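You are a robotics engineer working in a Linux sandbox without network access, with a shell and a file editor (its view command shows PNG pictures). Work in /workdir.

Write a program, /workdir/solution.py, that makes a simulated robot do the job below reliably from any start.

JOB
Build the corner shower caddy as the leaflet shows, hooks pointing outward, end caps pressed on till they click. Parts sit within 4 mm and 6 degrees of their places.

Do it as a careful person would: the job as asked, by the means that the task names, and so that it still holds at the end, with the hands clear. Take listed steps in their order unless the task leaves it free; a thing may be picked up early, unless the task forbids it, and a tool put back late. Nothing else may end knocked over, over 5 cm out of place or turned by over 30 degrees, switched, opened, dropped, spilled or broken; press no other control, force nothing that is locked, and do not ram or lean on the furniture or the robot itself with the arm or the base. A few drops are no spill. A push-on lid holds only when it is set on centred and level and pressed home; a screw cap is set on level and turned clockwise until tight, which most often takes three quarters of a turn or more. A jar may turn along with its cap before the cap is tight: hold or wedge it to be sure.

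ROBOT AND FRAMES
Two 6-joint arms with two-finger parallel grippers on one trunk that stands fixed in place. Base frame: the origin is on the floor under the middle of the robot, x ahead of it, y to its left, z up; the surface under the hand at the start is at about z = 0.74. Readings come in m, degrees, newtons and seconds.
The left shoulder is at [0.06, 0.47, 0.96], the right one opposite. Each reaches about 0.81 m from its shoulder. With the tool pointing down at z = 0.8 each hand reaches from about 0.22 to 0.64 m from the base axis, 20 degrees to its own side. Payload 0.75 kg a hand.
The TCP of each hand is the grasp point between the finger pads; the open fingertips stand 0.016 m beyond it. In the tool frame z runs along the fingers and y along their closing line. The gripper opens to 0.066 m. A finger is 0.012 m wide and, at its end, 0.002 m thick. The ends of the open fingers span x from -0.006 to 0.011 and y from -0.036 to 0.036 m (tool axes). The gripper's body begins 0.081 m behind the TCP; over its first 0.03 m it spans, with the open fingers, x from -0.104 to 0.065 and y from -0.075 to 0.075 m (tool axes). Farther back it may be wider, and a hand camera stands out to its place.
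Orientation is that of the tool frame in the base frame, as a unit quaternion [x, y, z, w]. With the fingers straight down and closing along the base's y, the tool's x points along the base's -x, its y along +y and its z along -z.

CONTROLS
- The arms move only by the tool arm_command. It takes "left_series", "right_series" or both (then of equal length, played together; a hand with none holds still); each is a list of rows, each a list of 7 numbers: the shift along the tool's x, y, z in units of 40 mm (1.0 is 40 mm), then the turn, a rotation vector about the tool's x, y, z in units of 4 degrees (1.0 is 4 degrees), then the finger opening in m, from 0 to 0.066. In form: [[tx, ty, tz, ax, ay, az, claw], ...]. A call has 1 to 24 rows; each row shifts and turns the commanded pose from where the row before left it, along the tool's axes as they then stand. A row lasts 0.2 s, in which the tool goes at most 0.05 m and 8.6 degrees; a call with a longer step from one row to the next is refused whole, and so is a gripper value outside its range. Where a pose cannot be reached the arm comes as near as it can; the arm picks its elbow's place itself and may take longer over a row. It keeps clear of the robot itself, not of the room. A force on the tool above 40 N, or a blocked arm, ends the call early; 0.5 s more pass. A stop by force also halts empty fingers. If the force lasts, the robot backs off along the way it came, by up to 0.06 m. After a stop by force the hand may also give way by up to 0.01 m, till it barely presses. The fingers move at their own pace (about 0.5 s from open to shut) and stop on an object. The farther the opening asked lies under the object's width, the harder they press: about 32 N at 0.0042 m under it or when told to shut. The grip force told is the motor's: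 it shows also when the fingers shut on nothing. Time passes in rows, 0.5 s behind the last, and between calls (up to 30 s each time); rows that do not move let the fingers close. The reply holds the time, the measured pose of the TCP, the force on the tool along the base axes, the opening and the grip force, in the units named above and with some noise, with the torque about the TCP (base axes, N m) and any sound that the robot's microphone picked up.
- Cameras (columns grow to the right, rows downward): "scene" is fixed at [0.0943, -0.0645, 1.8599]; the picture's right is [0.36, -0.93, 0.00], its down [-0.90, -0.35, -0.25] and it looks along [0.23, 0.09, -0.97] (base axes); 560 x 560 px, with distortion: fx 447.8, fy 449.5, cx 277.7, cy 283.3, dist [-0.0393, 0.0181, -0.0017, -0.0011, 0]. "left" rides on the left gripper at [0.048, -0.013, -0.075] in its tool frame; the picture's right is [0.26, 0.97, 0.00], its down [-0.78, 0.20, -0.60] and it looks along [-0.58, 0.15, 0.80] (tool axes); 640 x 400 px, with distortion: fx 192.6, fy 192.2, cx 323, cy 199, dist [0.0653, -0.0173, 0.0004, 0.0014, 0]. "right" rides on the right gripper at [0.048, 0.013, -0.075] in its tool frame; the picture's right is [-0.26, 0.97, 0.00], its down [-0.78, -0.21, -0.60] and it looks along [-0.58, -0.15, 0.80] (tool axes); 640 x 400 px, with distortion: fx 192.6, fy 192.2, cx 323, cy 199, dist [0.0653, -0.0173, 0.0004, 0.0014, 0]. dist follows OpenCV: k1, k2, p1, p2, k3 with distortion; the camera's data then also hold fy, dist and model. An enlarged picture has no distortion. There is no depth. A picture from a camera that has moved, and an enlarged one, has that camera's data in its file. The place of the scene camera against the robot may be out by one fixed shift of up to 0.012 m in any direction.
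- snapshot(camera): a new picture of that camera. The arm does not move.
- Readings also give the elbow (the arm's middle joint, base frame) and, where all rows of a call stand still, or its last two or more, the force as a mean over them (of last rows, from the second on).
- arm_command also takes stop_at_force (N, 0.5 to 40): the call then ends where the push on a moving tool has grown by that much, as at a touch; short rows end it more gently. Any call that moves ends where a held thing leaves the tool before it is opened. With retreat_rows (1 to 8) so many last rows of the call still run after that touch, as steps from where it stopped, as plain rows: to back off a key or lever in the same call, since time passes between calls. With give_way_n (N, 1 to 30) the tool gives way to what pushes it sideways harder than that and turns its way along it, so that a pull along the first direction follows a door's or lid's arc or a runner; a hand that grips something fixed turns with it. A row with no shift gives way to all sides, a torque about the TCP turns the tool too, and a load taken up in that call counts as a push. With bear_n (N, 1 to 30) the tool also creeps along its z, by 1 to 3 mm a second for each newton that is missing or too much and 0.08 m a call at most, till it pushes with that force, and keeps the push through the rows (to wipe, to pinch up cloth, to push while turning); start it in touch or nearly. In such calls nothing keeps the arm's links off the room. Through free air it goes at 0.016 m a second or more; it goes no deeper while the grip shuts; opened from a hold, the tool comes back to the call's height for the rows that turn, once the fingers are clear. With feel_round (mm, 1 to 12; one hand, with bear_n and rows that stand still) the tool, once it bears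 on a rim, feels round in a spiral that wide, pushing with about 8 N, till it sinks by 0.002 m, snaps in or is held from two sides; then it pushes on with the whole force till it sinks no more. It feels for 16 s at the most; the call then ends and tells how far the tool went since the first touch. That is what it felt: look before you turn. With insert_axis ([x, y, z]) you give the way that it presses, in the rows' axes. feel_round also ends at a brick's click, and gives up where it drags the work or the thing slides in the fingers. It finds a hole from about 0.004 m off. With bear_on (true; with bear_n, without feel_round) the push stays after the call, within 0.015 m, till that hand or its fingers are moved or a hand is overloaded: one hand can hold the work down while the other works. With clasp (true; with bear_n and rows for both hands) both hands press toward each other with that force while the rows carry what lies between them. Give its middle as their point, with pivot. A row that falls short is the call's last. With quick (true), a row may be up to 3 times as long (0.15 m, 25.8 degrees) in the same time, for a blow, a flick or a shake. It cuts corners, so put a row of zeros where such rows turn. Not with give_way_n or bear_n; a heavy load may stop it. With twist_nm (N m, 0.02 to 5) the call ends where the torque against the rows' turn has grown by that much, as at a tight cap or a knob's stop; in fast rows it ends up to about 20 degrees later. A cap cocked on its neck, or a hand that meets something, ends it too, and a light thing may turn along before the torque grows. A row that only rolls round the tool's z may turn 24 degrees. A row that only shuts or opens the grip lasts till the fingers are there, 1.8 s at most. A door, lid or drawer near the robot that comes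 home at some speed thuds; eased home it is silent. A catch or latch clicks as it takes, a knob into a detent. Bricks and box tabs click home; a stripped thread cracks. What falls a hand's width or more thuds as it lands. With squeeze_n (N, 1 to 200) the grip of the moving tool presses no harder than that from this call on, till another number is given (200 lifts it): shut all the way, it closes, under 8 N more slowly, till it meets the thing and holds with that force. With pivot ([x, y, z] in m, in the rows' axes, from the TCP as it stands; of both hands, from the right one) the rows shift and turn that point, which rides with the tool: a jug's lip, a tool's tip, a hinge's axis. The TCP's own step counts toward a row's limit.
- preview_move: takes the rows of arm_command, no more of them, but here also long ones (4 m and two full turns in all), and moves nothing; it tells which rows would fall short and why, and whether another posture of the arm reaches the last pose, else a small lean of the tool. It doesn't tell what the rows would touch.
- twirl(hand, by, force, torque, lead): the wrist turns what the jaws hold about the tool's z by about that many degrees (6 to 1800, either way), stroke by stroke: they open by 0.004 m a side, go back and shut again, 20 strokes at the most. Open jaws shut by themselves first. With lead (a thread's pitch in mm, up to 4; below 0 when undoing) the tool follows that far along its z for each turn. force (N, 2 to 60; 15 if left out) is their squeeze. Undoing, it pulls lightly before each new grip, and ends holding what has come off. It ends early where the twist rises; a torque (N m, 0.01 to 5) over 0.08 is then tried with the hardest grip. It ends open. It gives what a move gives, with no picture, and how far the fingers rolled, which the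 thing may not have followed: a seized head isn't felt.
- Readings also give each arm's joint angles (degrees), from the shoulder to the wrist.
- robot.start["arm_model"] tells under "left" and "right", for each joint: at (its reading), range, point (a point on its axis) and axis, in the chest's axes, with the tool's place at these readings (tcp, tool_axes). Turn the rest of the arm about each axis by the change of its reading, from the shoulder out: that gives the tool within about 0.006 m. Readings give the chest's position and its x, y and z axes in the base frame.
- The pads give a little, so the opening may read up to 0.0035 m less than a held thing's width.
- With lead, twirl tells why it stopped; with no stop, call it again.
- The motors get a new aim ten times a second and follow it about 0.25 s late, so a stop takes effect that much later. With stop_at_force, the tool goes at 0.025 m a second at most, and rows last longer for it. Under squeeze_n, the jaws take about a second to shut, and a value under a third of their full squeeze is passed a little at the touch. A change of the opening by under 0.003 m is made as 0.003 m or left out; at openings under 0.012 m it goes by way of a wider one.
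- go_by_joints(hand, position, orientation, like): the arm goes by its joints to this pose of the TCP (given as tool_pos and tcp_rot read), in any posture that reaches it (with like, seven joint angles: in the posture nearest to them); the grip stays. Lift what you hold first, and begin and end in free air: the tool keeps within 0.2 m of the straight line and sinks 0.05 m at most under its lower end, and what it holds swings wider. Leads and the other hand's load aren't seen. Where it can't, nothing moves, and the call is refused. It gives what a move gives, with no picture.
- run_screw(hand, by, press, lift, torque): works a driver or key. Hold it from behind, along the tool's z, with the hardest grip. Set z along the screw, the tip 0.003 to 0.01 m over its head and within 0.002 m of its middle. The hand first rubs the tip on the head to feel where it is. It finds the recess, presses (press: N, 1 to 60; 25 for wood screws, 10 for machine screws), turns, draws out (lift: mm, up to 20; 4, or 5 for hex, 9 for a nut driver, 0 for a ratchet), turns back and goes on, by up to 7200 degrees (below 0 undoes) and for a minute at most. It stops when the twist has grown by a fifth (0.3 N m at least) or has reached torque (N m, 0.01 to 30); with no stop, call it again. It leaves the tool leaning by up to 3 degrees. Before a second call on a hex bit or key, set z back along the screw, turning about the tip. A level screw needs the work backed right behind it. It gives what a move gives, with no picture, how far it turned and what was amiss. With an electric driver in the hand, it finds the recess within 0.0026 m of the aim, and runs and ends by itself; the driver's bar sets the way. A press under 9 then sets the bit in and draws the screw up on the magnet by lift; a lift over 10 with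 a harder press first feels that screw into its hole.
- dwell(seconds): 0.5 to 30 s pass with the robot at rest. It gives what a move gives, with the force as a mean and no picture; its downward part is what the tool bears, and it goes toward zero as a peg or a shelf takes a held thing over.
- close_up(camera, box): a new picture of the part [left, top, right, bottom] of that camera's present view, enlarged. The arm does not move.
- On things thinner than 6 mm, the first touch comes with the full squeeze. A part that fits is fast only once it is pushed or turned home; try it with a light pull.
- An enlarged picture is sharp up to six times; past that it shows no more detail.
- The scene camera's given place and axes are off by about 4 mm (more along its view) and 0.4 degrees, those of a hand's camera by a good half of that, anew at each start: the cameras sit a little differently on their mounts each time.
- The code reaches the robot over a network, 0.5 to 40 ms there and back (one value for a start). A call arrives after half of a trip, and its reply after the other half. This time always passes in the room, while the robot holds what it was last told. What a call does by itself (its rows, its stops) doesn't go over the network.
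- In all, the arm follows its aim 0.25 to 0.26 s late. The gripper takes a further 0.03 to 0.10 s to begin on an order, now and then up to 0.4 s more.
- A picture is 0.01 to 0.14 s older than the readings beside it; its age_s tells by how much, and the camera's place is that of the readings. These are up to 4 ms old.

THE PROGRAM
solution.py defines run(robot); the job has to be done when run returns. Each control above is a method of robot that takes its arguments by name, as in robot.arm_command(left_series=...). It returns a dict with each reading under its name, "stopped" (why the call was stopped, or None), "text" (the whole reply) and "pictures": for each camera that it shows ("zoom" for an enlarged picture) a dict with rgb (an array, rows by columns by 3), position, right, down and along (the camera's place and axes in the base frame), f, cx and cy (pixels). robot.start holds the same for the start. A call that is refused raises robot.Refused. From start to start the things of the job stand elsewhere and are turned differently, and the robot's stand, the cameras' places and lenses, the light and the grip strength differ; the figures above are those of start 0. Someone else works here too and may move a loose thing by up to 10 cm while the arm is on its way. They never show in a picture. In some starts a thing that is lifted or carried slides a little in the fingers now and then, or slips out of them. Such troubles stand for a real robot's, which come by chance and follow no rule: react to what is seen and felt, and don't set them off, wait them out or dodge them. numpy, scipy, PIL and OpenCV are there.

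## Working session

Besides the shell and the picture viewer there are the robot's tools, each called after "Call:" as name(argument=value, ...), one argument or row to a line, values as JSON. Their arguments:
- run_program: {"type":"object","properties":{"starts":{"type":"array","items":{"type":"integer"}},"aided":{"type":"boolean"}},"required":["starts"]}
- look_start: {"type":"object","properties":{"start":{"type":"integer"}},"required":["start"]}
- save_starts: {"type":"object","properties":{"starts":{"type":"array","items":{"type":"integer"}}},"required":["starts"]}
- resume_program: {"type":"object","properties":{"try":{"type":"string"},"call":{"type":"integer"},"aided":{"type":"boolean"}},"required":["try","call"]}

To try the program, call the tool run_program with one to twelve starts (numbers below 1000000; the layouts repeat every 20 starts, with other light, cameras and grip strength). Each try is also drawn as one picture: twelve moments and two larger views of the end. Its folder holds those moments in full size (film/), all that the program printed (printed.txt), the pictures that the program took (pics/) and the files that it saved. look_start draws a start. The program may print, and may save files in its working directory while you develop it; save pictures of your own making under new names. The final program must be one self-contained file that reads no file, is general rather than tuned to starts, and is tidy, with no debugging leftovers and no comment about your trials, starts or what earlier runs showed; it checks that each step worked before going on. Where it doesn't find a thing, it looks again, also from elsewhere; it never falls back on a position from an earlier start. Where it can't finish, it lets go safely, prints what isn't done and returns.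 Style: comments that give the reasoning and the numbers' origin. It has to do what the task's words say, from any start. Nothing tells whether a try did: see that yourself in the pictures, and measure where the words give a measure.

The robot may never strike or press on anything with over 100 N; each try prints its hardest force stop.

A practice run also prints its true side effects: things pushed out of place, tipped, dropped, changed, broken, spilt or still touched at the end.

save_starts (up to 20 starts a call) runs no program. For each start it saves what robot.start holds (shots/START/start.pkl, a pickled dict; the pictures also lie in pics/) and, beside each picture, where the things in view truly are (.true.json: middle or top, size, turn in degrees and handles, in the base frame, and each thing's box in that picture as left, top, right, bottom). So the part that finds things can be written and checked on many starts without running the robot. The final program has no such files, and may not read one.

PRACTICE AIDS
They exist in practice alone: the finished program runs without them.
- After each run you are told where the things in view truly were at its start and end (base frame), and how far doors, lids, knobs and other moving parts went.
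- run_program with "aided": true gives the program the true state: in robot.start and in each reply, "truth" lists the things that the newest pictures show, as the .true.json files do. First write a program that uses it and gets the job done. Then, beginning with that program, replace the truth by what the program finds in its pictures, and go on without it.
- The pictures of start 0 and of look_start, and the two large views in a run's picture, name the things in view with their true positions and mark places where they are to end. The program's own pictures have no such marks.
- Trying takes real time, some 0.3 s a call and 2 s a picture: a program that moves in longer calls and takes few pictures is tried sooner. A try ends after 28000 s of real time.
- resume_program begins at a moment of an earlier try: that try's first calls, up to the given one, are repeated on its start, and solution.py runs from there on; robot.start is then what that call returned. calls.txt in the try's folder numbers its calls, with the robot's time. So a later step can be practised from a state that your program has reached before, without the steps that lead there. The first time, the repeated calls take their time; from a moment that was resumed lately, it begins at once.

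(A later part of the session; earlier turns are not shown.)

```bash
cd /workdir && sed -n 1,420p dev/s6_task.py
```

```text
# ---------------------------------------------------------------------------
# Handling: ways to hold each part, and picking it up and setting it down
# ---------------------------------------------------------------------------

# A held part may slide and swivel along the pads, but hardly across them.
IN_GRIP = np.array([2.5 * MM, 0.6 * MM, 2.5 * MM, 2 * DEG, 5 * DEG, 2 * DEG])


class Hold:
    """A way to hold a part: the tool's pose on it, how wide it is there, and how far to open on the way."""

    def __init__(self, pinch, width, opening, cost, makeshift=False, give=5.0):
        self.tool, self.width, self.opening = pinch @ inv(PINCH), width, min(opening, WIDE_OPEN)
        self.cost, self.makeshift = cost, makeshift
        self.readings = max(1.0, width - give), width + give / 6  # of the opening, once the thing is held
        self.text = ((pinch[:3, 3] / MM).round(), round(180 - tilt_of(pinch)), width)  #D


def pinch_at(x, y, tips, heading, tilt):
    """The fingers close level, over (x, y) of a part, and their tips come down to the given height on it.
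    A tilt gives reach and lets the camera see under the part."""
    return aimed(np.array([x, y, tips + 6 * np.cos(tilt * DEG) + 7 * abs(np.sin(tilt * DEG))]) * MM, heading, tilt)


def holds(thing):
    """The holds from above, by which a thing can be set in its place."""
    name, found = thing.name, []

    def add(x, y, tips, heading, width, opening, best_tilt, cost=0.0, tilts=range(-20, 61, 10)):
        found.extend(Hold(pinch_at(x, y, tips, heading, tilt), width, opening, cost + ((tilt - best_tilt) / 20) ** 2)
                     for tilt in tilts)

    if name in ("base", "hook shelf", "soap shelf"):
        # By a straight wall, 80 mm from the corner, where that passes nearest to the tray's centre
        # of mass. A base that stands far off can also be taken nearer to its front.
        for side in (1, -1):
            wall = shift(0, TRAY_CORNER) @ turn("z", 45 * side) @ shift(-side * TRAY_WALL / 2)
            for along in (80, 125) if name == "base" else (80,):
                x, y, _ = apply(wall, [0, -along * MM, 0]) / MM
                tips = TRAY_FLOOR + 2 + (BASE_FEET if name == "base" else 0)
                add(x, y, tips, 90 + 45 * side, TRAY_WALL, 18, 20, (along - 80) / 15)
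    elif name.endswith("leg"):
        add(0, 0, thing.height - SPIGOT - 32, 0, 20, 36, 30, tilts=range(10, 61, 10))
    elif name == "end cap":
        add(0, 0, 14, 0, 22, 36, 25)
    elif name == "hook":
        # By the upper part of its head, well clear of the post on which it stands.
        add(0, -5, 3.5, 90, 14, 28, 10, tilts=range(-30, 61, 10))
        for side in (1, -1):
            add(0, -5, 3.5, 90 - 90 * side, 22, 36, 10, tilts=range(0, 41, 10))
    elif name == "brush pot":
        add(0, 0, 45, 0, 51, WIDE_OPEN, 25)
    elif name == "drain grid":
        # By the ends of a fin. The farther off the middle, the more room is left beside the pot.
        for fin in (4.7, 14.2, 23.6):
            add(-fin, 0, 16.5, 0, 46, 58, 25, fin / 10)
        add(-14.2, 0, 18.5, 0, 46, 58, 25, 6)  # high enough to lift it out of its pan again
    elif name == "soap":
        for back in (0, 8, 16):
            add(-back, 0, 3.5, 0, 40, 54, 25, back / 10)
    else:
        add(0, 0, 9, 0, 56, WIDE_OPEN, 20)
    return found


def makeshift_holds(thing):
    """Holds for a thing that has toppled. They leave its top free, for the other hand to take it by."""
    # Where the pinch is, the fingers' heading, and how wide the thing is there.
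    grips = {"long leg": [(0, 0, 45, 0, 20)], "short leg": [(0, 0, 22, 0, 20)], "end cap": [(0, 0, 5.5, 0, 20)],
             "brush pot": [(0, 0, 18, 0, 47)], "drain grid": [(-25, 0, 5, 0, 46)],
             # By the sides of its shank, heel or toe, or else across its crook.
             "hook": [(0, *at, heading, 10) for at in ((-13.5, -21), (-14.5, -30), (-30, -29)) for heading in (90, -90)]
             + [(x, -22.4, -27, heading, 22.5) for x, heading in ((-3, 0), (3, 180))]}
    return [Hold(aimed(np.array(at) * MM, heading, tilt) @ turn("z", roll), width, width + 12,
                 ((tilt - 80) / 25) ** 2, makeshift=True)
            for *at, heading, width in grips.get(thing.name, []) for tilt in range(70, 151, 10) for roll in (0, 180)]


def rough_holds(thing):
    """Pinches from above, about level with the middle of a thing as it happens to lie, where it does not
    taper. The narrower it is there, the less it will swivel."""
    cloud, found = apply(thing.T, surface(thing.solids, 2)), []
    for heading, tilt, up, along in product(range(0, 360, 15), (0, 25), (0, 3, 6), (-12, 0, 12)):
        pinch = aimed(cloud.mean(0) + (turn("z", heading) @ shift(along, 0, up))[:3, 3], heading, tilt)
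        x, y, z = apply(inv(pinch), cloud).T / MM
        inner, outer = (y[(np.abs(x) < half) & (z < half)] for half in (4, 7))
        if len(inner) and 8 < np.ptp(outer) < min(57, np.ptp(inner) + 1):
            width = np.ptp(outer)
            found.append(Hold(inv(thing.T) @ pinch @ shift(0, outer.min() + width / 2), width, width + 10,
                              width / 4 + abs(along) / 8 + up / 3 + tilt / 25, give=12))
    return found


def pushes(thing):
    """Ways to press on a cap, its round top between the fingertips, or on a shelf beside its highest post."""
    if thing.name == "end cap":
        return [Hold(pinch_at(-9 * np.sin(tilt * DEG), 0, thing.height - 1 - tilt / 10, 0, tilt), 3, 8, tilt ** 2 / 100)
                for tilt in range(0, 41, 5)]
    post = np.array(max(POSTS, key=lambda post: thing.T[2, :2] @ post))
    return [Hold(pinch_at(*(post - 30 * unit(post)), TRAY_FLOOR + 2, heading, tilt), 0, 0, (tilt / 20) ** 2)
            for heading in range(0, 360, 30) for tilt in range(0, 41, 10)]


def nudges(thing, way):
    """Poses of the tool from which shut fingers slide a thing this way: just inside its rim, or else just behind it."""
    rim = cKDTree(apply(thing.T, thing.cloud[thing.cloud[:, 2] > 0.014]))
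    start, tips = apply(thing.T, thing.middle * [1, 1, 0]), finger_cloud(0)[::3]
    hollow = rim.query(start + 0.014 * UP)[0] > 0.02
    for heading, tilt in product(range(0, 360, 30), (0, 15, 30, 45)):
        # The seats in a tray stand up to 12 mm high.
        T = pose(start - 0.1 * way * (not hollow)) @ pinch_at(0, 0, 12 if hollow else 6, heading, tilt) @ inv(PINCH)
        for _ in range(6):
            T = shift(*way * (rim.query(apply(T, tips))[0].min() / MM - 6)) @ T
        if hollow or way @ T[:3, 0] > -0.2:  # else the fingers hide the thing from their camera
            yield T


def slides_freely(thing, goal, obstacles):
    """Whether a thing gets to a goal along the table without closing in on anything."""
    gaps = [gap_to(obstacles, apply(between(thing.T, goal, k / 11), thing.cloud[::3]), 8) for k in range(12)]
    return min(gaps) > gaps[0] - 2


def overlap(thing, T):
    """How far (mm) the fingertips of a tool at T reach down beside a thing."""
    return max(0.0, apply(thing.T, thing.cloud)[:, 2].max() - apply(T, finger_cloud(0))[:, 2].min()) / MM


class Place:
    """Where one of some like things belongs: on what fills another place, or else on the table.
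    The thing enters its seat by depth (mm). With a drop (mm) it is let go at least so far
    above that, and with the fingertips clear of the seat's rim."""

    def __init__(self, things, on, local, depth=0.0, drop=0.0):
        self.things, self.on, self.local, self.depth, self.drop = things, on, local, depth, drop
        self.thing, self.done, name = None, False, things[0].name
        # Limits to its deviation, well within the job's 4 mm and 6 degrees. A pan with one end on its
        # seat's rim is 3 mm high, a shelf that leans is cocked, and a hook leans 4 degrees of itself.
        self.limits = [2 if drop else 2.5, 2 if on and "pan" in name else 3, 2 if "shelf" in name else 5.3, 5]

    @property
    def ideal(self):
        """Where it would be if all things between it and the base sat exactly in their places."""
        return self.on.ideal @ self.local if self.on else self.thing.T

    @property
    def T(self):
        if not self.on:
            return self.local
        # What is dropped has play, and so can make up for half of what the things under it are off.
        T = self.on.thing.T @ self.local
        return pose((self.ideal - T)[:3, 3] * [0.5, 0.5, 0]) @ T if self.drop else T

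    def take(self, thing, done):
        self.thing, self.done = thing, done

    def holds_well(self, thing):
        return np.all(deviation(thing, thing.T, self.T) < self.limits)


class Handler:
    def __init__(self, bench):
        self.bench = bench
        self.setbacks = 0  # mishaps since the job last got on

    @staticmethod
    def effort(arm, T, opening, obstacles, height=45.0):
        """How awkward it is to come down on T from a height (mm): tight, near a joint's limit,
        or bearing on the soft forearm roll."""
        # A plan keeps a little in hand, since a thing never sits in the fingers quite as planned.
        spare = 3 if arm.held else 0
        if abs(T[2, 1]) > (0.7 if arm.held else 0.45):
            return np.inf  # the fingers have to close about level
        ease = min(arm.ease(T), arm.ease(lifted(T, height)) + 6) + spare
        if ease < 1:
            return np.inf
        q = arm.joints_for(T)
        gap = arm.clearance(q, opening) - 4
        for over in (lifted(T, up) for up in (0, 25, 55, 90)):
            gap = min(gap, room(obstacles, apply(over, finger_cloud(opening))),
                      room(obstacles, apply(over, HAND_CLOUD)) - 3)
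        return np.inf if gap + spare / 3 < 1.8 else 12 / gap + 15 / (ease + 3) + (q[3] / 90) ** 2 + (q[5] / 120) ** 2

    def best_turn(self, arm, thing, T, tool, opening, obstacles):
        height = max(45, (apply(T, thing.cloud)[:, 2].max() - (T @ tool @ PINCH)[2, 3]) / MM + 30)
        return min(((self.effort(arm, T @ turned @ tool, opening, obstacles, height), turned)
                    for turned in thing.likenesses), key=lambda option: option[0])

    def choose(self, thing, start, goal, arms, options=None, beside=()):
        """The best arm, hold and turn for taking a thing from one pose, with these clouds beside it, to another.
        After mishaps, chance has a say, so that the same thing is not tried over and over."""
        obstacles, own = self.bench.obstacles(thing), cKDTree(thing.cloud)
        at_start = self.bench.obstacles(thing, beside) if beside else obstacles
        least, best = np.inf, None
        for hold in sorted(options or holds(thing), key=lambda hold: hold.cost):
            if own.query(apply(hold.tool, HAND_CLOUD))[0].min() < 7 * MM:
                continue
            for arm in arms:
                cost, turned = self.best_turn(arm, thing, start, hold.tool, hold.opening, at_start)
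                cost += hold.cost + 2 * max(0, self.setbacks - 1) * self.bench.estimate.random.random()
                if cost < least:
                    cost += self.best_turn(arm, thing, goal, hold.tool, hold.width + 5, obstacles)[0]
                if cost < least:
                    least, best = cost, (arm, hold, turned)
        best and dev.note(' choose', thing.name, least, best and (best[0].side, best[1].text))  #D
        return best

    def approach(self, thing, arm, hold, turned):
        """Look closely at a thing from just above it, and bring the open fingers to it. Returns their goal."""
        bench, was = self.bench, thing.T
        T = was @ turned @ hold.tool
        bench.travel(arm, lifted(T, overlap(thing, T) + 22), hold.opening)
        for doubt in (spread(1.5, 0.2, 0.2, 1.5), spread(5, 2, 3, 4)):
            thing.loosen(doubt)
            views = bench.inspect(thing, [arm])
            dev.look(bench, views, thing, 'pick')  #D
            if bench.agreement(views, [thing]) > (0.56 if thing in bench.trays else 0.62):
                break
        else:
            holder_gone = thing.parent in bench.holders and bench.agreement(views, bench.group(thing.parent)) < 0.4
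            if thing is not bench.other(arm).held:
                bench.lose(thing.parent if holder_gone else thing)
            raise Mishap(f"the {thing.name} is not where it was")
        if length(thing.T[:3, 3] - was[:3, 3]) > 0.02:
            raise Mishap(f"the {thing.name} has moved")
        T = thing.T @ turned @ hold.tool
        arm.settle(lifted(T, overlap(thing, T) + 6), PINCH[:3, 3], 1.2)
        for height in np.linspace(overlap(thing, T) + 6, 0, 2 + int(overlap(thing, T) / 16))[1:]:
            arm.slide(lifted(T, height))
            if arm.miss(T, PINCH[:3, 3])[2] > height + 4.5:
                raise Mishap(f"the fingers met something on their way to the {thing.name}")
        return T

    def pick(self, thing, arm, hold, turned):
        T = self.approach(thing, arm, hold, turned)
        dev.note('  at grasp', arm.miss(T, PINCH[:3, 3]))  #D
        thing.seats = [(thing.parent, thing.T)]
        arm.set_fingers(0)
        dev.note('  width', arm.width, hold.width, arm.miss(T, PINCH[:3, 3]), arm.reply[arm.side + '_gripper_force'])  #D
        if not hold.readings[0] < arm.width < hold.readings[1]:
            arm.set_fingers(hold.opening)
            raise Mishap(f"the fingers missed the {thing.name}")
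        # The pads centre the thing and turn it square to them; along them it stays as it was.
        slip = to_vector(inv(arm.hand.T @ PINCH) @ T @ PINCH) * [1, 0, 1, 0, 1, 0]
        arm.grip.put(arm.hand, arm.hand.T @ PINCH @ from_vector(slip), IN_GRIP)
        thing.put(arm.grip, arm.grip.T @ inv(turned @ hold.tool @ PINCH), np.zeros(6))
        arm.held, arm.hold = thing, hold

    def hand_over(self, giver, goal):
        """Hold out upright what was picked up lying, for the other hand to take it from above."""
        bench, thing, taker = self.bench, giver.held, self.bench.other(giver)
        obstacles, side = bench.obstacles(), np.sign(taker.shoulder[1])
        dev.note('HAND OVER', thing.name)  #D

        def cost(T):
            sunk = lifted(T, -25)  # the arm sags
            if room(obstacles, apply(sunk, thing.cloud)) < 10:
                return np.inf
            return self.effort(giver, giver.tool_for(sunk), giver.width, obstacles) + 5 * T[2, 3]

        def plan_for(T):
            return self.choose(thing, T, goal, [taker], beside=bench.bulk(giver, giver.tool_for(T)))

        offers = sorted((pose((0.42, side * y, z)) @ turn("z", yaw) for y in (0.03, 0.12)
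                         for z in np.arange(0.88, 1.13, 0.04) for yaw in range(0, 360, 15)), key=cost)
        offer = next((T for T in offers[:20] if cost(T) < np.inf and plan_for(T)), None)
        if offer is not None:
            dev.note('  offer', offer[:3, 3], cost(offer), giver.joints_for(giver.tool_for(offer)))  #D
            bench.stand_by(taker, offer[:3, 3])
            bench.travel(giver, giver.tool_for(offer))
            giver.settle(giver.tool_for(offer), giver.load_point, 3)
            giver.grip.loosen(IN_GRIP)
            giver.hand.loosen(np.r_[0 * LASTING, 4 * PASSING])  # little is known about such postures
            views = bench.inspect(thing, bench.arms)
            dev.look(bench, views, thing, 'offer')  #D
        plan = offer is not None and bench.agreement(views, [thing]) > 0.5 and plan_for(thing.T)
        if not plan:
            raise Mishap(f"the {thing.name} cannot be handed over")
        self.pick(thing, *plan)
        giver.held = None
        giver.set_fingers(giver.hold.opening)
        giver.slide(giver.hand.T @ shift(z=-50))

    def let_go(self, arm, on=None, pressing=True):
        """Open as wide as there is room, and draw the fingers up clear of the thing."""
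        thing, arm.held = arm.held, None
        thing.put(on, thing.T, spread(2, 2, 2, 3))
        if pressing:
            arm.relax()
        obstacles = self.bench.obstacles(without=thing)
        opening = max(arm.width + more for more in (7, 10, 13, 16)
                      if more == 7 or room(obstacles, apply(arm.hand.T, finger_cloud(arm.width + more))) > 2)
        arm.set_fingers(opening)
        for _ in range(2):
            if arm.width < arm.opening - 2:  # the fingertips are caught inside a rim, and would lift it
                arm.set_fingers(0)
                arm.slide(lifted(arm.hand.T, 5))
                arm.set_fingers(opening)
        arm.slide(lifted(arm.hand.T, overlap(thing, arm.hand.T) + 20))

    @staticmethod
    def lower(arm, T, point, start, end):
        """Lower a point of the tool between two heights over its place at T, till something bears it.
        The joints give, so a few millimetres of lag are a few newtons. Returns the height reached."""
        height = reached = start
        while height > end:
            entered = height < start - 5
            step = min(5.5 if entered else 3, height - end)
            arm.follow([arm.joints_for(lifted(T, height - share * step)) for share in (0.7, 1)])
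            height -= step
            reached = arm.miss(T, point)[2]
            dev.note('    lower', height, arm.miss(T, point), arm.reply[arm.side + '_wrist_force'])  #D
            if reached - height > (4 if entered else 2.8):
                break
        return reached

    def coax(self, arm, T, place):
        """Let a hook down into its socket. The shelf tips under a third of a newton there, far less than
        the arm can feel. So the wrist goes round in small circles, which find the hole and keep the pin
        from binding, and the shelf is watched. Returns whether the hook went in."""
        bench, hook, shelf = self.bench, arm.held, place.on.thing
        angles = np.linspace(0, 4 * np.pi, 13)
        circles = np.pad(np.c_[np.cos(angles), np.sin(angles)], ((0, 1), (3, 1)))
        height, sag = HOOK_PIN + 2, 1.5  # circling also frees the arm's own joints, and lets it sink
        for goal in (10, 5, 1, 0):
            for radius in (0.25, 0.5):  # degrees: 1 and 2 mm at the fingertips
                heights = np.interp(np.arange(len(circles)), [0, 9], [height, goal + sag])
                arm.follow([arm.joints_for(lifted(T, up)) for up in heights] + radius * circles)
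                height = heights[-1]
                shelf.loosen(spread(0.3, 1.5, 2.5, 0.3))
                arm.grip.loosen(IN_GRIP / 3)
                views = bench.inspect(shelf, bench.arms, others=[hook])
                sag = np.clip(height - arm.miss(T, arm.load_point)[2], 0, 5)
                dev.look(bench, views, shelf, 'coax')  #D
                dev.note('    coax', goal, radius, arm.miss(T, arm.load_point), tilt_of(shelf.T), deviation(hook, hook.T, place.T))  #D
                if np.all(deviation(hook, hook.T, place.T)[:2] < [2, 1.2]):
                    return True
                if tilt_of(shelf.T) < 1.3 and bench.agreement(views, [shelf]) > 0.6:
                    break
            else:
                return False
        return deviation(hook, hook.T, place.T)[1] < 3

    def insert(self, arm, T, place):
        """Lower the held thing into its seat. Returns whether it got there."""
        if arm.held in self.bench.hooks and place.on:
            return self.coax(arm, T, place)
        tips = (apply(T, finger_cloud(0))[:, 2].min() - place.T[2, 3]) / MM
        drop = place.drop and max(place.drop, place.depth + 3 - max(tips, 1))
        short = self.lower(arm, T, arm.load_point, place.depth + 3, drop or -2) - drop
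        # A cap stops 2 mm short, on its catch. What is dropped has no seat that would centre it.
        return short < place.limits[1] + 0.3 and not (drop and length(arm.miss(T, arm.load_point)[:2]) > 1.6)

    def deliver(self, arm, place):
        """Carry the held thing over its place, line it up by eye and lower it into its seat."""
        bench, thing = self.bench, arm.held
        cost, turned = self.best_turn(arm, thing, lifted(place.T, place.drop), inv(thing.T) @ arm.hand.T,
                                      arm.width + 4, bench.obstacles())
        if cost == np.inf:
            raise Mishap(f"the {thing.name} lies awkwardly in the fingers")
        # A hook hangs down farther than its pin, and has to be lined up before it passes the socket.
        hanging = max(place.depth, (place.T[2, 3] - apply(place.T, thing.cloud)[:, 2].min()) / MM)
        thing.seats[1:] = [(place.on and place.on.thing, place.T @ turned)]
        bench.travel(arm, arm.tool_for(lifted(place.T @ turned, hanging + 20)))
        arm.grip.loosen(IN_GRIP)
        caddy, height, blind = bench.group(bench.base) if place.on else [], hanging + 3, 0
        for attempt in range(8):
            seat = apply(place.T, thing.cloud[thing.cloud[:, 2] < 0.01])
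            views = bench.inspect(thing, bench.arms if caddy else [arm], seat, caddy)
            dev.look(bench, views, thing, 'hover')  #D
            if caddy and min(bench.agreement(views, [thing]), bench.agreement(views, caddy)) < 0.5:
                # Either the thing has slid in the fingers, or the caddy has been pushed.
                blind += 1
                if blind > 2:
                    break
                arm.grip.loosen(2.5 * blind * IN_GRIP)
                bench.base.loosen(blind * spread(4, 0, 0, 2))
                continue
            over = lifted(place.T @ turned, height)
            off = deviation(thing, thing.T, over)
            if arm.ease(arm.tool_for(lifted(over, 14))) < -6:
                raise Mishap(f"the {thing.name} has turned too far in the fingers")
            dev.note('  hover', off, 'grip', to_vector(inv(PINCH) @ arm.grip.anchor @ arm.grip.offset) / spread(1, 1, 1, 1), 'width', arm.width)  #D
            if np.any(off > [0.9, 2, 1, 0.7]):
                arm.settle(arm.tool_for(over), arm.load_point, 0.8 if caddy else 3, fresh=not attempt)
            height = place.depth + 3
            if not caddy or np.all(off < [2, 3, 2, 1.5]):
                if self.insert(arm, arm.tool_for(place.T @ turned), place):
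                    return
                arm.settle(arm.tool_for(over), arm.load_point, fresh=False)
            arm.grip.loosen(IN_GRIP / 2)
        raise Mishap(f"the {thing.name} does not go in")

    def press(self, arm, forces):
        """Push straight down, harder and harder, till a snap is heard. Each joint is aimed as far
        beyond its place as it will give under that force; what still strays sideways is taken back."""
        start, stray = arm.hand.T, np.zeros(3)
        give = arm.jacobian(arm.q)[:3].T @ (start[:3, :3].T @ -UP) / STIFFNESS / DEG
        for force in forces:
            if arm.snaps or length(arm.miss(start, PINCH[:3, 3])) > 8:
                break
            try:
                arm.follow([arm.joints_for(shift(*-stray) @ start) + force * give] * 2)
            except Mishap:
                break  # the robot's own force limit; the fingers have to open before the hand rises
            stray[:2] += 0.7 * arm.miss(start, PINCH[:3, 3])[:2]
            dev.note('    press', force, arm.miss(start, PINCH[:3, 3]), arm.reply[arm.side + '_wrist_force'])  #D


# ---------------------------------------------------------------------------
# The job, in the order of the leaflet
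# ---------------------------------------------------------------------------

class Fitter(Handler):
    def __init__(self, bench):
        super().__init__(bench)
        self.site = Place([bench.base], None, None)
        long_legs = [Place(bench.long_legs, self.site, shift(*post, PAD_TOP), PEG_TOP - PAD_TOP) for post in POSTS]
```

```bash
cd /workdir && sed -n 420,803p dev/s6_task.py
```

```text
        long_legs = [Place(bench.long_legs, self.site, shift(*post, PAD_TOP), PEG_TOP - PAD_TOP) for post in POSTS]
        hook_shelf = Place([bench.hook_shelf], self.site, shift(z=PAD_TOP + LONG_LEG), SPIGOT)
        short_legs = [Place(bench.short_legs, leg, shift(z=LONG_LEG + BUSH_TOP), SPIGOT - BUSH_TOP)
                      for leg in long_legs]
        soap_shelf = Place([bench.soap_shelf], self.site, lifted(hook_shelf.local, BUSH_TOP + SHORT_LEG), SPIGOT)
        soap_pan = Place([bench.soap_pan], soap_shelf, shift(0, SOAP_SEAT_Y, TRAY_FLOOR), 6)
        # The fingers do not fit between the grid and its pan, so they stop at the pan's rim.
        grid = Place([bench.grid], soap_pan, shift(z=GRID_SEAT), 16, drop=1.5)
        self.places = [
            Place([bench.drip_pan], self.site, shift(0, DRIP_SEAT_Y, BASE_FEET + TRAY_FLOOR), 6),
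            *long_legs,
            hook_shelf,
            *(Place(bench.hooks, hook_shelf, socket, HOOK_PIN) for socket in SOCKETS),
            *short_legs,
            soap_shelf,
            *(Place(bench.caps, leg, shift(z=SHORT_LEG + BUSH_TOP), SPIGOT - BUSH_TOP) for leg in short_legs),
            soap_pan,
            Place([bench.pot], soap_shelf, shift(0, POT_SEAT_Y, TRAY_FLOOR), 6),
            grid,
            Place([bench.soap], grid, shift(z=GRID_HEIGHT), 1, drop=0.5)]  # pressed down, it would skid

    def choose_site(self):
        """Where to build: midway between the arms and as near as the table and the large things allow."""
        bench, base = self.bench, self.bench.base
        front = min(apply(thing.T, thing.cloud)[:, 0].min() for thing in bench.things)
        staying = [*bench.holders, bench.hook_shelf, bench.soap_shelf]
        obstacles = cKDTree(np.concatenate([apply(thing.T, thing.cloud) for thing in staying]))

        def cost(T):
            gaps = [gap_to(obstacles, apply(between(base.T, T, k / 4), base.cloud[::8]), 32) for k in range(1, 5)]
            return (T[0, 3] + 1.3 * abs(T[1, 3])) / MM - 10 * (gaps[-1] + min(20, *gaps))

        nearest = max(0.39, front + 0.09)
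        self.site.local = min((pose((nearest + x, y, TABLE_Z)) @ turn("z", -90) for x in np.arange(0, 0.07, 0.01)
                               for y in np.arange(-0.06, 0.061, 0.01)), key=cost)
        dev.note('site', self.site.T[:3, 3] * 1000, cost(self.site.T))  #D

    def in_the_way(self):
        """The cells in which the middle of a small part would hinder the base, or be hard to get at later."""
        base = self.bench.base
        there = apply(self.site.T, base.cloud)
        return footprint(there, 100) | footprint(np.r_[there, apply(base.T, base.cloud)], 60)

    def spots(self, thing, arm, rest):
        """Poses on the free table for a thing that rests this way, the handiest for this arm first."""
        taken = self.bench.off_limits()
        for other in self.bench.standing():
            if other is not thing:
                taken |= footprint(apply(other.T, other.cloud), 8 + other.height / 4)
        found, forbidden = [], self.in_the_way()
        for yaw in range(0, 360 if tilt_of(rest) > 1 else thing.period or 1, 30):
            # The fingers need 20 mm on each long side.
            shape = stencil(apply(turn("z", yaw) @ rest, np.r_[thing.cloud + [0, 0.02, 0], thing.cloud - [0, 0.02, 0]]))
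            free = (cv2.dilate(taken.astype(np.uint8), shape) == 0) & ~forbidden
            for point in PLAN[::2, ::2][free[::2, ::2]]:
                # At half reach and askew to the arm, a thing can be taken with the hand at any tilt.
                cost = (length(point - thing.T[:3, 3]) + 2 * abs(length((point - arm.shoulder)[:2]) - 0.4)
                        + abs(abs(wrap(yaw - arm.bearing(point), 180)) - 55) / 400)
                found.append((cost, point, yaw))
        chosen = []
        for _, point, yaw in sorted(found, key=lambda spot: spot[0]):
            if len(chosen) < 10 and all(length(point - p) > 0.04 or abs(yaw - y) > 50 for p, y in chosen):
                chosen.append((point, yaw))
        return [pose(point) @ turn("z", yaw) @ rest for point, yaw in chosen]

    def set_down(self, arm, T):
        thing = arm.held
        self.deliver(arm, Place([thing], None, T, 1))
        self.let_go(arm)
        thing.put(None, T, spread(3, 0.2, 0.1, 4))

    def nudge(self, thing):
        """Slide a flat thing that is too far off or hemmed in to where it can be gripped. Returns whether it could."""
        bench, obstacles = self.bench, self.bench.obstacles(thing)
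        if thing.height > 30 or np.any(deviation(thing, thing.T, flat(thing.T)) > 5):
            return False
        barred = bench.off_limits() & ~footprint(apply(thing.T, thing.cloud), 30)

        def cost(move):
            gap = gap_to(obstacles, apply(move @ thing.T, thing.cloud[::8]), 50) * MM
            reach = min(length((move @ thing.T)[:2, 3] - arm.shoulder[:2]) for arm in bench.arms)
            return abs(reach - 0.4) - 2 * gap + length(move[:3, 3]) / 3

        moves = [pose(turn("z", angle)[:3, 0] * far) for angle in range(0, 360, 20) for far in (0.03, 0.06, 0.09)]
        for move in sorted(moves, key=cost):
            goal, way = move @ thing.T, unit(move[:3, 3])
            if np.any(footprint(apply(goal, thing.cloud), 0) & barred) or not slides_freely(thing, goal, obstacles):
                continue
            effort, arm, T = min(((self.effort(arm, T, 0, obstacles) + self.effort(arm, move @ T, 0, obstacles), arm, T)
                                  for T in nudges(thing, way) for arm in bench.arms), key=lambda option: option[0])
            if effort < np.inf and self.choose(thing, goal, goal, bench.arms):
                break
        else:
            return False
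        dev.note('NUDGE', thing.name, thing.T[:2, 3], yaw_of(thing.T), goal[:2, 3], arm.side, effort, 180 - tilt_of(T))  #D
        bench.retire(bench.other(arm))
        T = move @ self.approach(thing, arm, Hold(inv(thing.T) @ T @ PINCH, 0, 0, 0), np.eye(4))
        arm.slide(shift(*6 * way) @ T, 6)
        arm.slide(lifted(T, 45))
        thing.put(None, move @ thing.T, np.zeros(6))
        bench.lose(thing)  # it may have slewed
        bench.seek()
        dev.note('NUDGED', thing.name, thing.T[:2, 3], yaw_of(thing.T))  #D
        return True

    def put_aside(self, thing, goal):
        """Stand a thing on a free spot from which it can later be taken to its goal."""
        bench = self.bench
        dev.note('ASIDE', thing.name)  #D
        for arm in sorted(bench.arms, key=lambda arm: length(arm.shoulder - thing.T[:3, 3])):
            for T in self.spots(thing, arm, thing.rests()[0]) if self.choose(thing, thing.T, thing.T, [arm]) else ():
                plan = self.choose(thing, thing.T, T, [arm])
                if plan and (goal is None or self.choose(thing, T, goal, bench.arms)):
                    dev.note('  spot', T[:3, 3], yaw_of(T), T[2, :3], goal is None)  #D
                    bench.retire(bench.other(arm))
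                    self.pick(thing, *plan)
                    return self.set_down(arm, T)
        if self.nudge(thing):
            return
        plan = thing.fallen and self.choose(thing, thing.T, thing.T, bench.arms, rough_holds(thing))
        if not plan:
            if thing.fallen:
                bench.lose(thing)  # it may not lie as it seemed to
            raise Mishap(f"there is no way to take the {thing.name} where it has to go")
        dev.note('ROUGH', thing.name)  #D
        bench.retire(bench.other(plan[0]))
        self.pick(thing, *plan)
        self.unload(plan[0])
        bench.seek()

    def unload(self, arm):
        """Set down what the hand holds where that is easiest: upright, or else lying, or else
        leaning towards its underside or just as it is, so that it tips over by itself."""
        bench, thing, obstacles = self.bench, arm.held, self.bench.obstacles()
        bench.retire(bench.other(arm))
        leans = [between(thing.T, flat(thing.T), lean / max(35, tilt_of(thing.T)))[:3, :3] for lean in (35, 0)]
        rests, tool = thing.rests(), inv(thing.T) @ arm.hand.T
        ways = [(0, rests[0])] + [(4, rest) for rest in rests[1:] if apply(rest - rests[0], thing.middle)[2] < MM]
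        ways += [(cost, pose(-(thing.cloud @ R[2]).min() * UP, R)) for cost, R in zip((8, 12), leans)]
        cost, tips_over, T = min(((cost + self.best_turn(arm, thing, T, tool, arm.width + 4, obstacles)[0], cost > 4, T)
                                  for cost, rest in ways for T in self.spots(thing, arm, rest)),
                                 key=lambda option: option[0], default=(np.inf, False, None))
        if cost == np.inf:
            raise Mishap(f"there is no room to set the {thing.name} down")
        self.set_down(arm, T)
        if tips_over:
            bench.lose(thing)

    def draw_base(self):
        """The arms cannot work on the base where it stands. It is too heavy to lift by its rim, so the
        small parts are cleared away and it is slid along the table, as far as one hold allows."""
        bench, base = self.bench, self.bench.base
        for thing in (bench.pot, bench.soap, bench.grid, bench.soap_pan, bench.drip_pan):
            if (self.in_the_way() & footprint(thing.T[None, :3, 3], 0)).any():
                return self.put_aside(thing, None)
        dev.note('BASE')  #D
        # Where the straight way is barred, the base is first brought into line behind its site.
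        behind, obstacles = pose(((base.T - self.site.T)[0, 3], 0, 0)) @ self.site.T, bench.obstacles(base)
        stop = next((T for T in (self.site.T, behind)
                     if length((T - base.T)[:2, 3]) > 0.02 and slides_freely(base, T, obstacles)), self.site.T)
        for goal in (between(base.T, stop, share) for share in (1, 0.7, 0.4)):
            plan = self.choose(base, base.T, goal, bench.arms)
            if plan:
                break
        else:
            if self.nudge(base):
                return
            raise Mishap("there is no way to hold the base")
        arm = plan[0]
        bench.stand_by(bench.other(arm), self.site.T[:3, 3])
        self.pick(base, *plan)
        T = arm.tool_for(goal)
        T[2, 3] = arm.hand.T[2, 3]
        arm.slide(T, 10)
        for _ in range(2):
            arm.follow(np.linspace(arm.wish, arm.wish + 0.8 * (arm.joints_for(T) - arm.q), 4)[1:])
        self.let_go(arm)
        base.put(None, flat(base.T), spread(6, 0.2, 0.1, 4))
        self.check_base()
        dev.note('  CHECK base', deviation(base, base.T, self.site.T))  #D

    def check_base(self):
        """See where the base has got to, with all that stands on it. Returns the views."""
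        bench, base = self.bench, self.bench.base
        caddy = bench.group(base)
        views = bench.inspect(base, bench.arms, np.concatenate([apply(thing.T, thing.cloud) for thing in caddy]), caddy)
        dev.look(bench, views, base, 'check')  #D
        if max(bench.agreement(views, caddy), bench.agreement(views, [base])) < 0.5:
            if len(caddy) == 1:
                bench.lose(base)
            raise Mishap("the base is not where it should be")
        if np.all(deviation(base, base.T, self.site.T) < [15, 3, 3, 6]):
            self.site.take(base, True)
        return views

    def fit(self, place):
        """Fetch a thing for this place, and set it in."""
        bench = self.bench
        dev.note('FIT', place.things[0].name)  #D
        arm, goal = next((arm for arm in bench.arms if arm.held), None), lifted(place.T, place.drop)
        if not arm:
            loose = [thing for thing in place.things if all(thing is not other.thing for other in self.places)]
            thing = min(loose, key=lambda thing: (not thing.fallen, length(thing.T[:3, 3] - place.T[:3, 3])))
            if place.holds_well(thing):  # it has slipped out right into its place
                self.watch()
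                place.take(thing, thing not in bench.caps)
                return self.check(place)
            plan = self.choose(thing, thing.T, goal, bench.arms)
            if not plan and tilt_of(thing.T) > 30:
                plan = self.choose(thing, thing.T, thing.T, bench.arms, makeshift_holds(thing))
            if not plan:
                return self.put_aside(thing, goal)
            arm = plan[0]
            if self.from_the_middle()[0] is not arm:
                bench.stand_by(bench.other(arm), place.T[:3, 3])
            self.pick(thing, *plan)
            arm.slide(lifted(arm.hand.T, 25), 6)
        if arm.hold.makeshift:
            return self.hand_over(arm, goal)
        thing, arm.snaps = arm.held, 0
        bench.stand_by(bench.other(arm), place.T[:3, 3])
        self.deliver(arm, place)
        if thing in bench.caps:
            self.press(arm, range(6, 23, 4))  # at more than that, the pads slide down the cap
        place.take(thing, arm.snaps > 0 or thing not in bench.caps)
        self.let_go(arm, place.on.thing, pressing=not place.drop)
        if thing in bench.hooks:
            self.check(place.on)
        self.check(place)

    def press_home(self, place):
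        """Press from above on a cap that has not yet clicked, or on a shelf that has cocked on its posts."""
        bench, thing = self.bench, place.thing
        dev.note('PRESS HOME', thing.name)  #D
        plan = self.choose(thing, thing.T, thing.T, bench.arms, pushes(thing))
        if not plan:
            raise Mishap(f"there is no way to press on the {thing.name}")
        arm, hold, _ = plan
        bench.stand_by(bench.other(arm), place.T[:3, 3])
        arm.snaps = 0
        self.approach(thing, *plan)
        if thing in bench.caps:
            self.press(arm, range(8, 41, 4))
        else:
            T = place.T @ hold.tool
            self.lower(arm, T, PINCH[:3, 3], arm.miss(T, PINCH[:3, 3])[2], -5)
        arm.relax()
        arm.slide(lifted(arm.hand.T, overlap(thing, arm.hand.T) + 20))
        self.check(place)
        place.done = arm.snaps > 0 or thing not in bench.caps
        if not place.done:
            raise Mishap("an end cap does not click")

    def check(self, place):
        """See that a thing sits right."""
        bench, thing = self.bench, place.thing
        seated = min((place.T @ turned for turned in thing.likenesses), key=lambda T: abs(yaw_of(inv(T) @ thing.T)))
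        bench.base.loosen(spread(1, 0, 0, 0.5))
        for doubt in (spread(1, 2, 1.5, 2), spread(4, 8, 6, 6)):
            thing.put(place.on.thing, seated, doubt)
            views = bench.inspect(thing, bench.arms, others=bench.group(bench.base), enough=0.85)
            dev.look(bench, views, thing, 'check')  #D
            if bench.agreement(views, [thing]) > 0.58:
                break
        else:
            bench.lose(thing)
        off = deviation(thing, thing.T, place.T)
        dev.note('  CHECK', thing.name, off)  #D
        if not (thing.known and place.holds_well(thing)):
            # A shelf that has only cocked is first pressed home. All else is fitted afresh.
            if not (place.done and thing.known and thing in bench.trays and off[0] < 8):
                place.thing = None
            place.done = False
            raise Mishap(f"the {thing.name} does not sit right")

    def from_the_middle(self):
        """Both arms, the one nearer to the caddy first."""
        return sorted(self.bench.arms, key=lambda arm: length(arm.hand.T[:2, 3] - self.bench.base.T[:2, 3]))

    def watch(self):
        """Turn both hands' cameras on the caddy."""
        middle = np.mean([thing.T[:3, 3] for thing in self.bench.group(self.bench.base)], 0)
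        for arm in self.from_the_middle():
            self.bench.stand_by(arm, middle + 0.03 * UP)

    def review(self):
        """Look the caddy over from both sides, and look closer at what seems to have left its place."""
        bench = self.bench
        dev.note('REVIEW')  #D
        self.watch()
        bench.base.loosen(spread(3, 0, 0, 1.5) * (1 + self.setbacks) ** 1.5)
        views = self.check_base()
        # The shelves come first, as they carry or hide most of the rest.
        for place in sorted(self.places, key=lambda place: place.thing not in bench.trays):
            if place.done and place.thing.rides_on(bench.base) and place.on.done:
                share, count = bench.support(views, [place.thing])
                dev.note('   review', place.thing.name, share, count)  #D
                if count[0] > 30 and share[0] < 0.5:
                    self.check(place)

    def recover(self):
        """After a mishap: back off, see what the hands still hold, and find what has gone astray."""
        bench = self.bench
        for arm in sorted(bench.arms, key=lambda arm: -arm.hand.T[2, 3]):
            if arm.held and arm.width < EMPTY:
                bench.lose(arm.held)
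                arm.held = None
            elif arm.held is bench.base:
                self.let_go(arm)
                bench.lose(bench.base)
            arm.slide(lifted(arm.hand.T, 30 * (arm.hand.T[2, 3] < 1.17)))
            # A thing that is due gets a second go as it is held, before it is gripped afresh.
            if arm.held and not (self.site.thing and arm.held in self.due().things and self.setbacks % 3):
                self.unload(arm)
        bench.seek()
        if self.site.thing and not any(arm.held for arm in bench.arms):
            self.review()

    def due(self):
        return next((place for place in self.places if not place.done), None)

    def step(self):
        """Do the next thing that is to be done. Returns whether that was the last."""
        place = self.due()
        dev.snap(self.bench, 'step', self)  #D
        if self.site.local is None:
            self.bench.survey()
            self.choose_site()
        elif not self.site.thing:
            self.draw_base()
        elif not place:
            self.review()
        elif place.thing:
            self.press_home(place)
        else:
            self.fit(place)
        return not place

    def build(self):
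        """Work on till the job is done, or has not got on through eight mishaps or two dozen steps."""
        upset, most, idle = False, 0, 0
        while self.setbacks < 8 and idle < 24:
            idle += 1
            try:
                if upset:
                    self.recover()
                    upset = False
                if self.step():
                    return
            except (Mishap, self.bench.robot.Refused) as mishap:
                print("Mishap:", mishap)
                dev.note('MISHAP', mishap)  #D
                self.setbacks += 2 if upset and self.bench.missing() else 1
                upset = True
                dev.snap(self.bench, 'mishap', self)  #D
            done = sum(place.done for place in [self.site, *self.places])
            if done > most:
                most, idle, self.setbacks = done, 0, 0

    def leave(self):
        """Set down whatever is still held, take the hands clear, and say how things stand."""
        for arm in sorted(self.bench.arms, key=lambda arm: not arm.held):
            try:
                if arm.held is self.bench.base:
                    self.let_go(arm)
                elif arm.held and arm.width > EMPTY:
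                    self.unload(arm)
                arm.held = None
                self.bench.retire(arm)
            except (Mishap, self.bench.robot.Refused) as mishap:
                print("Mishap:", mishap)
        undone = [place.things[0].name for place in self.places if not place.done]
        print("Not done: " + ", ".join(undone) if undone else "The caddy is built.")


def run(robot):
    bench = Bench(robot)
    for arm in bench.arms:
        bench.calibrate(arm)
    fitter = Fitter(bench)
    try:
        fitter.build()
    finally:
        fitter.leave()
```

```bash
cd /workdir && grep -v "match \[\|guesses\|travel " runs/042_start93/log.txt | awk '$1>=545 && $1<=640' | cut -c1-200 | head -90
```

```text
545  865     lower 16.0 [-0.52  0.02 17.76] [-0.6, -1.0, 3.2]
546  865     lower 13.0 [-0.35  0.4  16.76] [-0.7, -0.9, 3.5]
549  868   look hover end cap [0.85 0.85] rest [0.78 0.73]
549  868   hover [0.52 1.   0.09 0.  ] grip [ 0.07 -0.06 -0.53 -1.2   0.23 -1.33] width 20.9
550  869     lower 16.0 [ 0.08 -0.15 17.78] [-0.9, -1.5, 2.7]
551  870     lower 13.0 [ 0.35 -0.07 16.38] [0.7, 2.3, 4.7]
555  873   look hover end cap [0.85 0.84] rest [0.78 0.71]
555  873   hover [0.59 1.31 0.14 0.  ] grip [ 0.07 -0.05 -0.53 -1.4   0.12 -1.62] width 20.9
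556  874     lower 16.0 [ 0.67 -0.07 17.91] [-0.5, -1.0, 3.4]
557  875     lower 13.0 [ 0.72  0.36 16.11] [3.9, 5.2, 4.3]
560  877   look hover end cap [0.87 0.88] rest [0.77 0.72]
560  877   hover [0.68 0.1  0.23 0.  ] grip [ 0.07 -0.06 -0.54 -1.61  0.31 -1.99] width 20.9
561  878     lower 16.0 [ 0.22  0.22 18.39] [-6.5, -10.5, -3.9]
562  879     lower 13.0 [-0.03 -0.19 14.57] [2.0, 1.8, -0.3]
563  881     lower 7.5 [ 0.78  1.52 13.5 ] [11.4, 17.3, 5.8]
571  892   look hover end cap [0.84 0.88] rest [0.77 0.71]
571  892   hover [1.14 0.02 0.1  0.  ] grip [ 0.07 -0.03 -0.53 -1.66  0.25 -2.17] width 20.9
576  898     lower 16.0 [ 0.64 -0.26 16.18] [3.7, 4.7, 3.9]
577  898     lower 13.0 [ 0.62 -0.29 16.08] [1.3, 3.1, 3.7]
585  907   look hover end cap [0.82 0.86] rest [0.77 0.71]
585  907   hover [1.25 3.01 0.14 0.  ] grip [ 0.1  -0.01 -0.56 -1.72  0.34 -2.33] width 20.9
590  913   look hover end cap [0.85 0.87] rest [0.77 0.73]
590  913   hover [0.18 0.31 0.34 0.  ] grip [-0.04 -0.03 -0.48 -1.74  0.38 -2.38] width 20.9
591  914     lower 16.0 [ 0.17 -0.99 15.66] [5.9, 8.1, 3.5]
592  914     lower 13.0 [ 0.16 -1.   15.56] [1.3, 1.0, 0.1]
593  915     lower 7.5 [ 0.36  0.32 13.57] [7.9, 10.0, 4.1]
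597  920 MISHAP the end cap does not go in
599  922 FIT end cap
602  925   look hover end cap [0.93 0.94] rest [0.78 0.76]
602  925   hover [ 1.68 15.75  0.79  0.  ] grip [ 0.12 -0.01 -0.59 -1.48  0.01 -2.26] width 20.9
607  931   look hover end cap [0.84 0.87] rest [0.73 0.74]
607  931   hover [0.65 0.26 0.05 0.  ] grip [ 0.04 -0.04 -0.52 -1.53  0.2  -2.02] width 20.9
608  933     lower 16.0 [-0.15  0.2  11.92] [10.4, 14.1, 2.9]
609  936     lower 13.0 [-0.17  0.18 11.92] [10.3, 13.7, 3.6]
610  940     lower 7.5 [-0.8   0.88  5.11] [14.1, 19.5, 2.1]
611  943     lower 2.0 [-1.28  0.82  1.51] [14.1, 19.5, 2.7]
612  946     lower -2.0 [-0.99  0.39  1.25] [12.7, 15.8, 5.2]
613  951     press 6 [ 0.38 -0.1  -0.28] [-2.7, -5.9, 11.0]
614  955     press 10 [ 0.14  0.01 -0.55] [6.3, 8.2, 19.7]
615  959   TEXT ['heard: snap']
615  959     press 14 [ 0.25 -0.77 -1.55] [9.3, 9.8, 24.9]
620  969   look check end cap [0.93 0.97] rest [0.78 0.72]
620  969   CHECK end cap [0.32 0.3  0.29 0.  ]
620  969 FIT end cap
620  972  choose end cap 7.4 ('right', (array([ 0.,  0., 23.]), 40, 22))
622  976   look pick end cap [0.95] rest [0.97]
626  979   at grasp [-1.54  0.74 -1.1 ]
627  980   width 20.9 22 [-1.23  1.08 -1.4 ] 32.8
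633  996   look hover end cap [0.91 0.94] rest [0.91 0.78]
633  996   hover [2.48 7.83 0.85 0.  ] grip [-1.06 -0.02 -0.53 -0.39 -0.4   0.29] width 20.9
```

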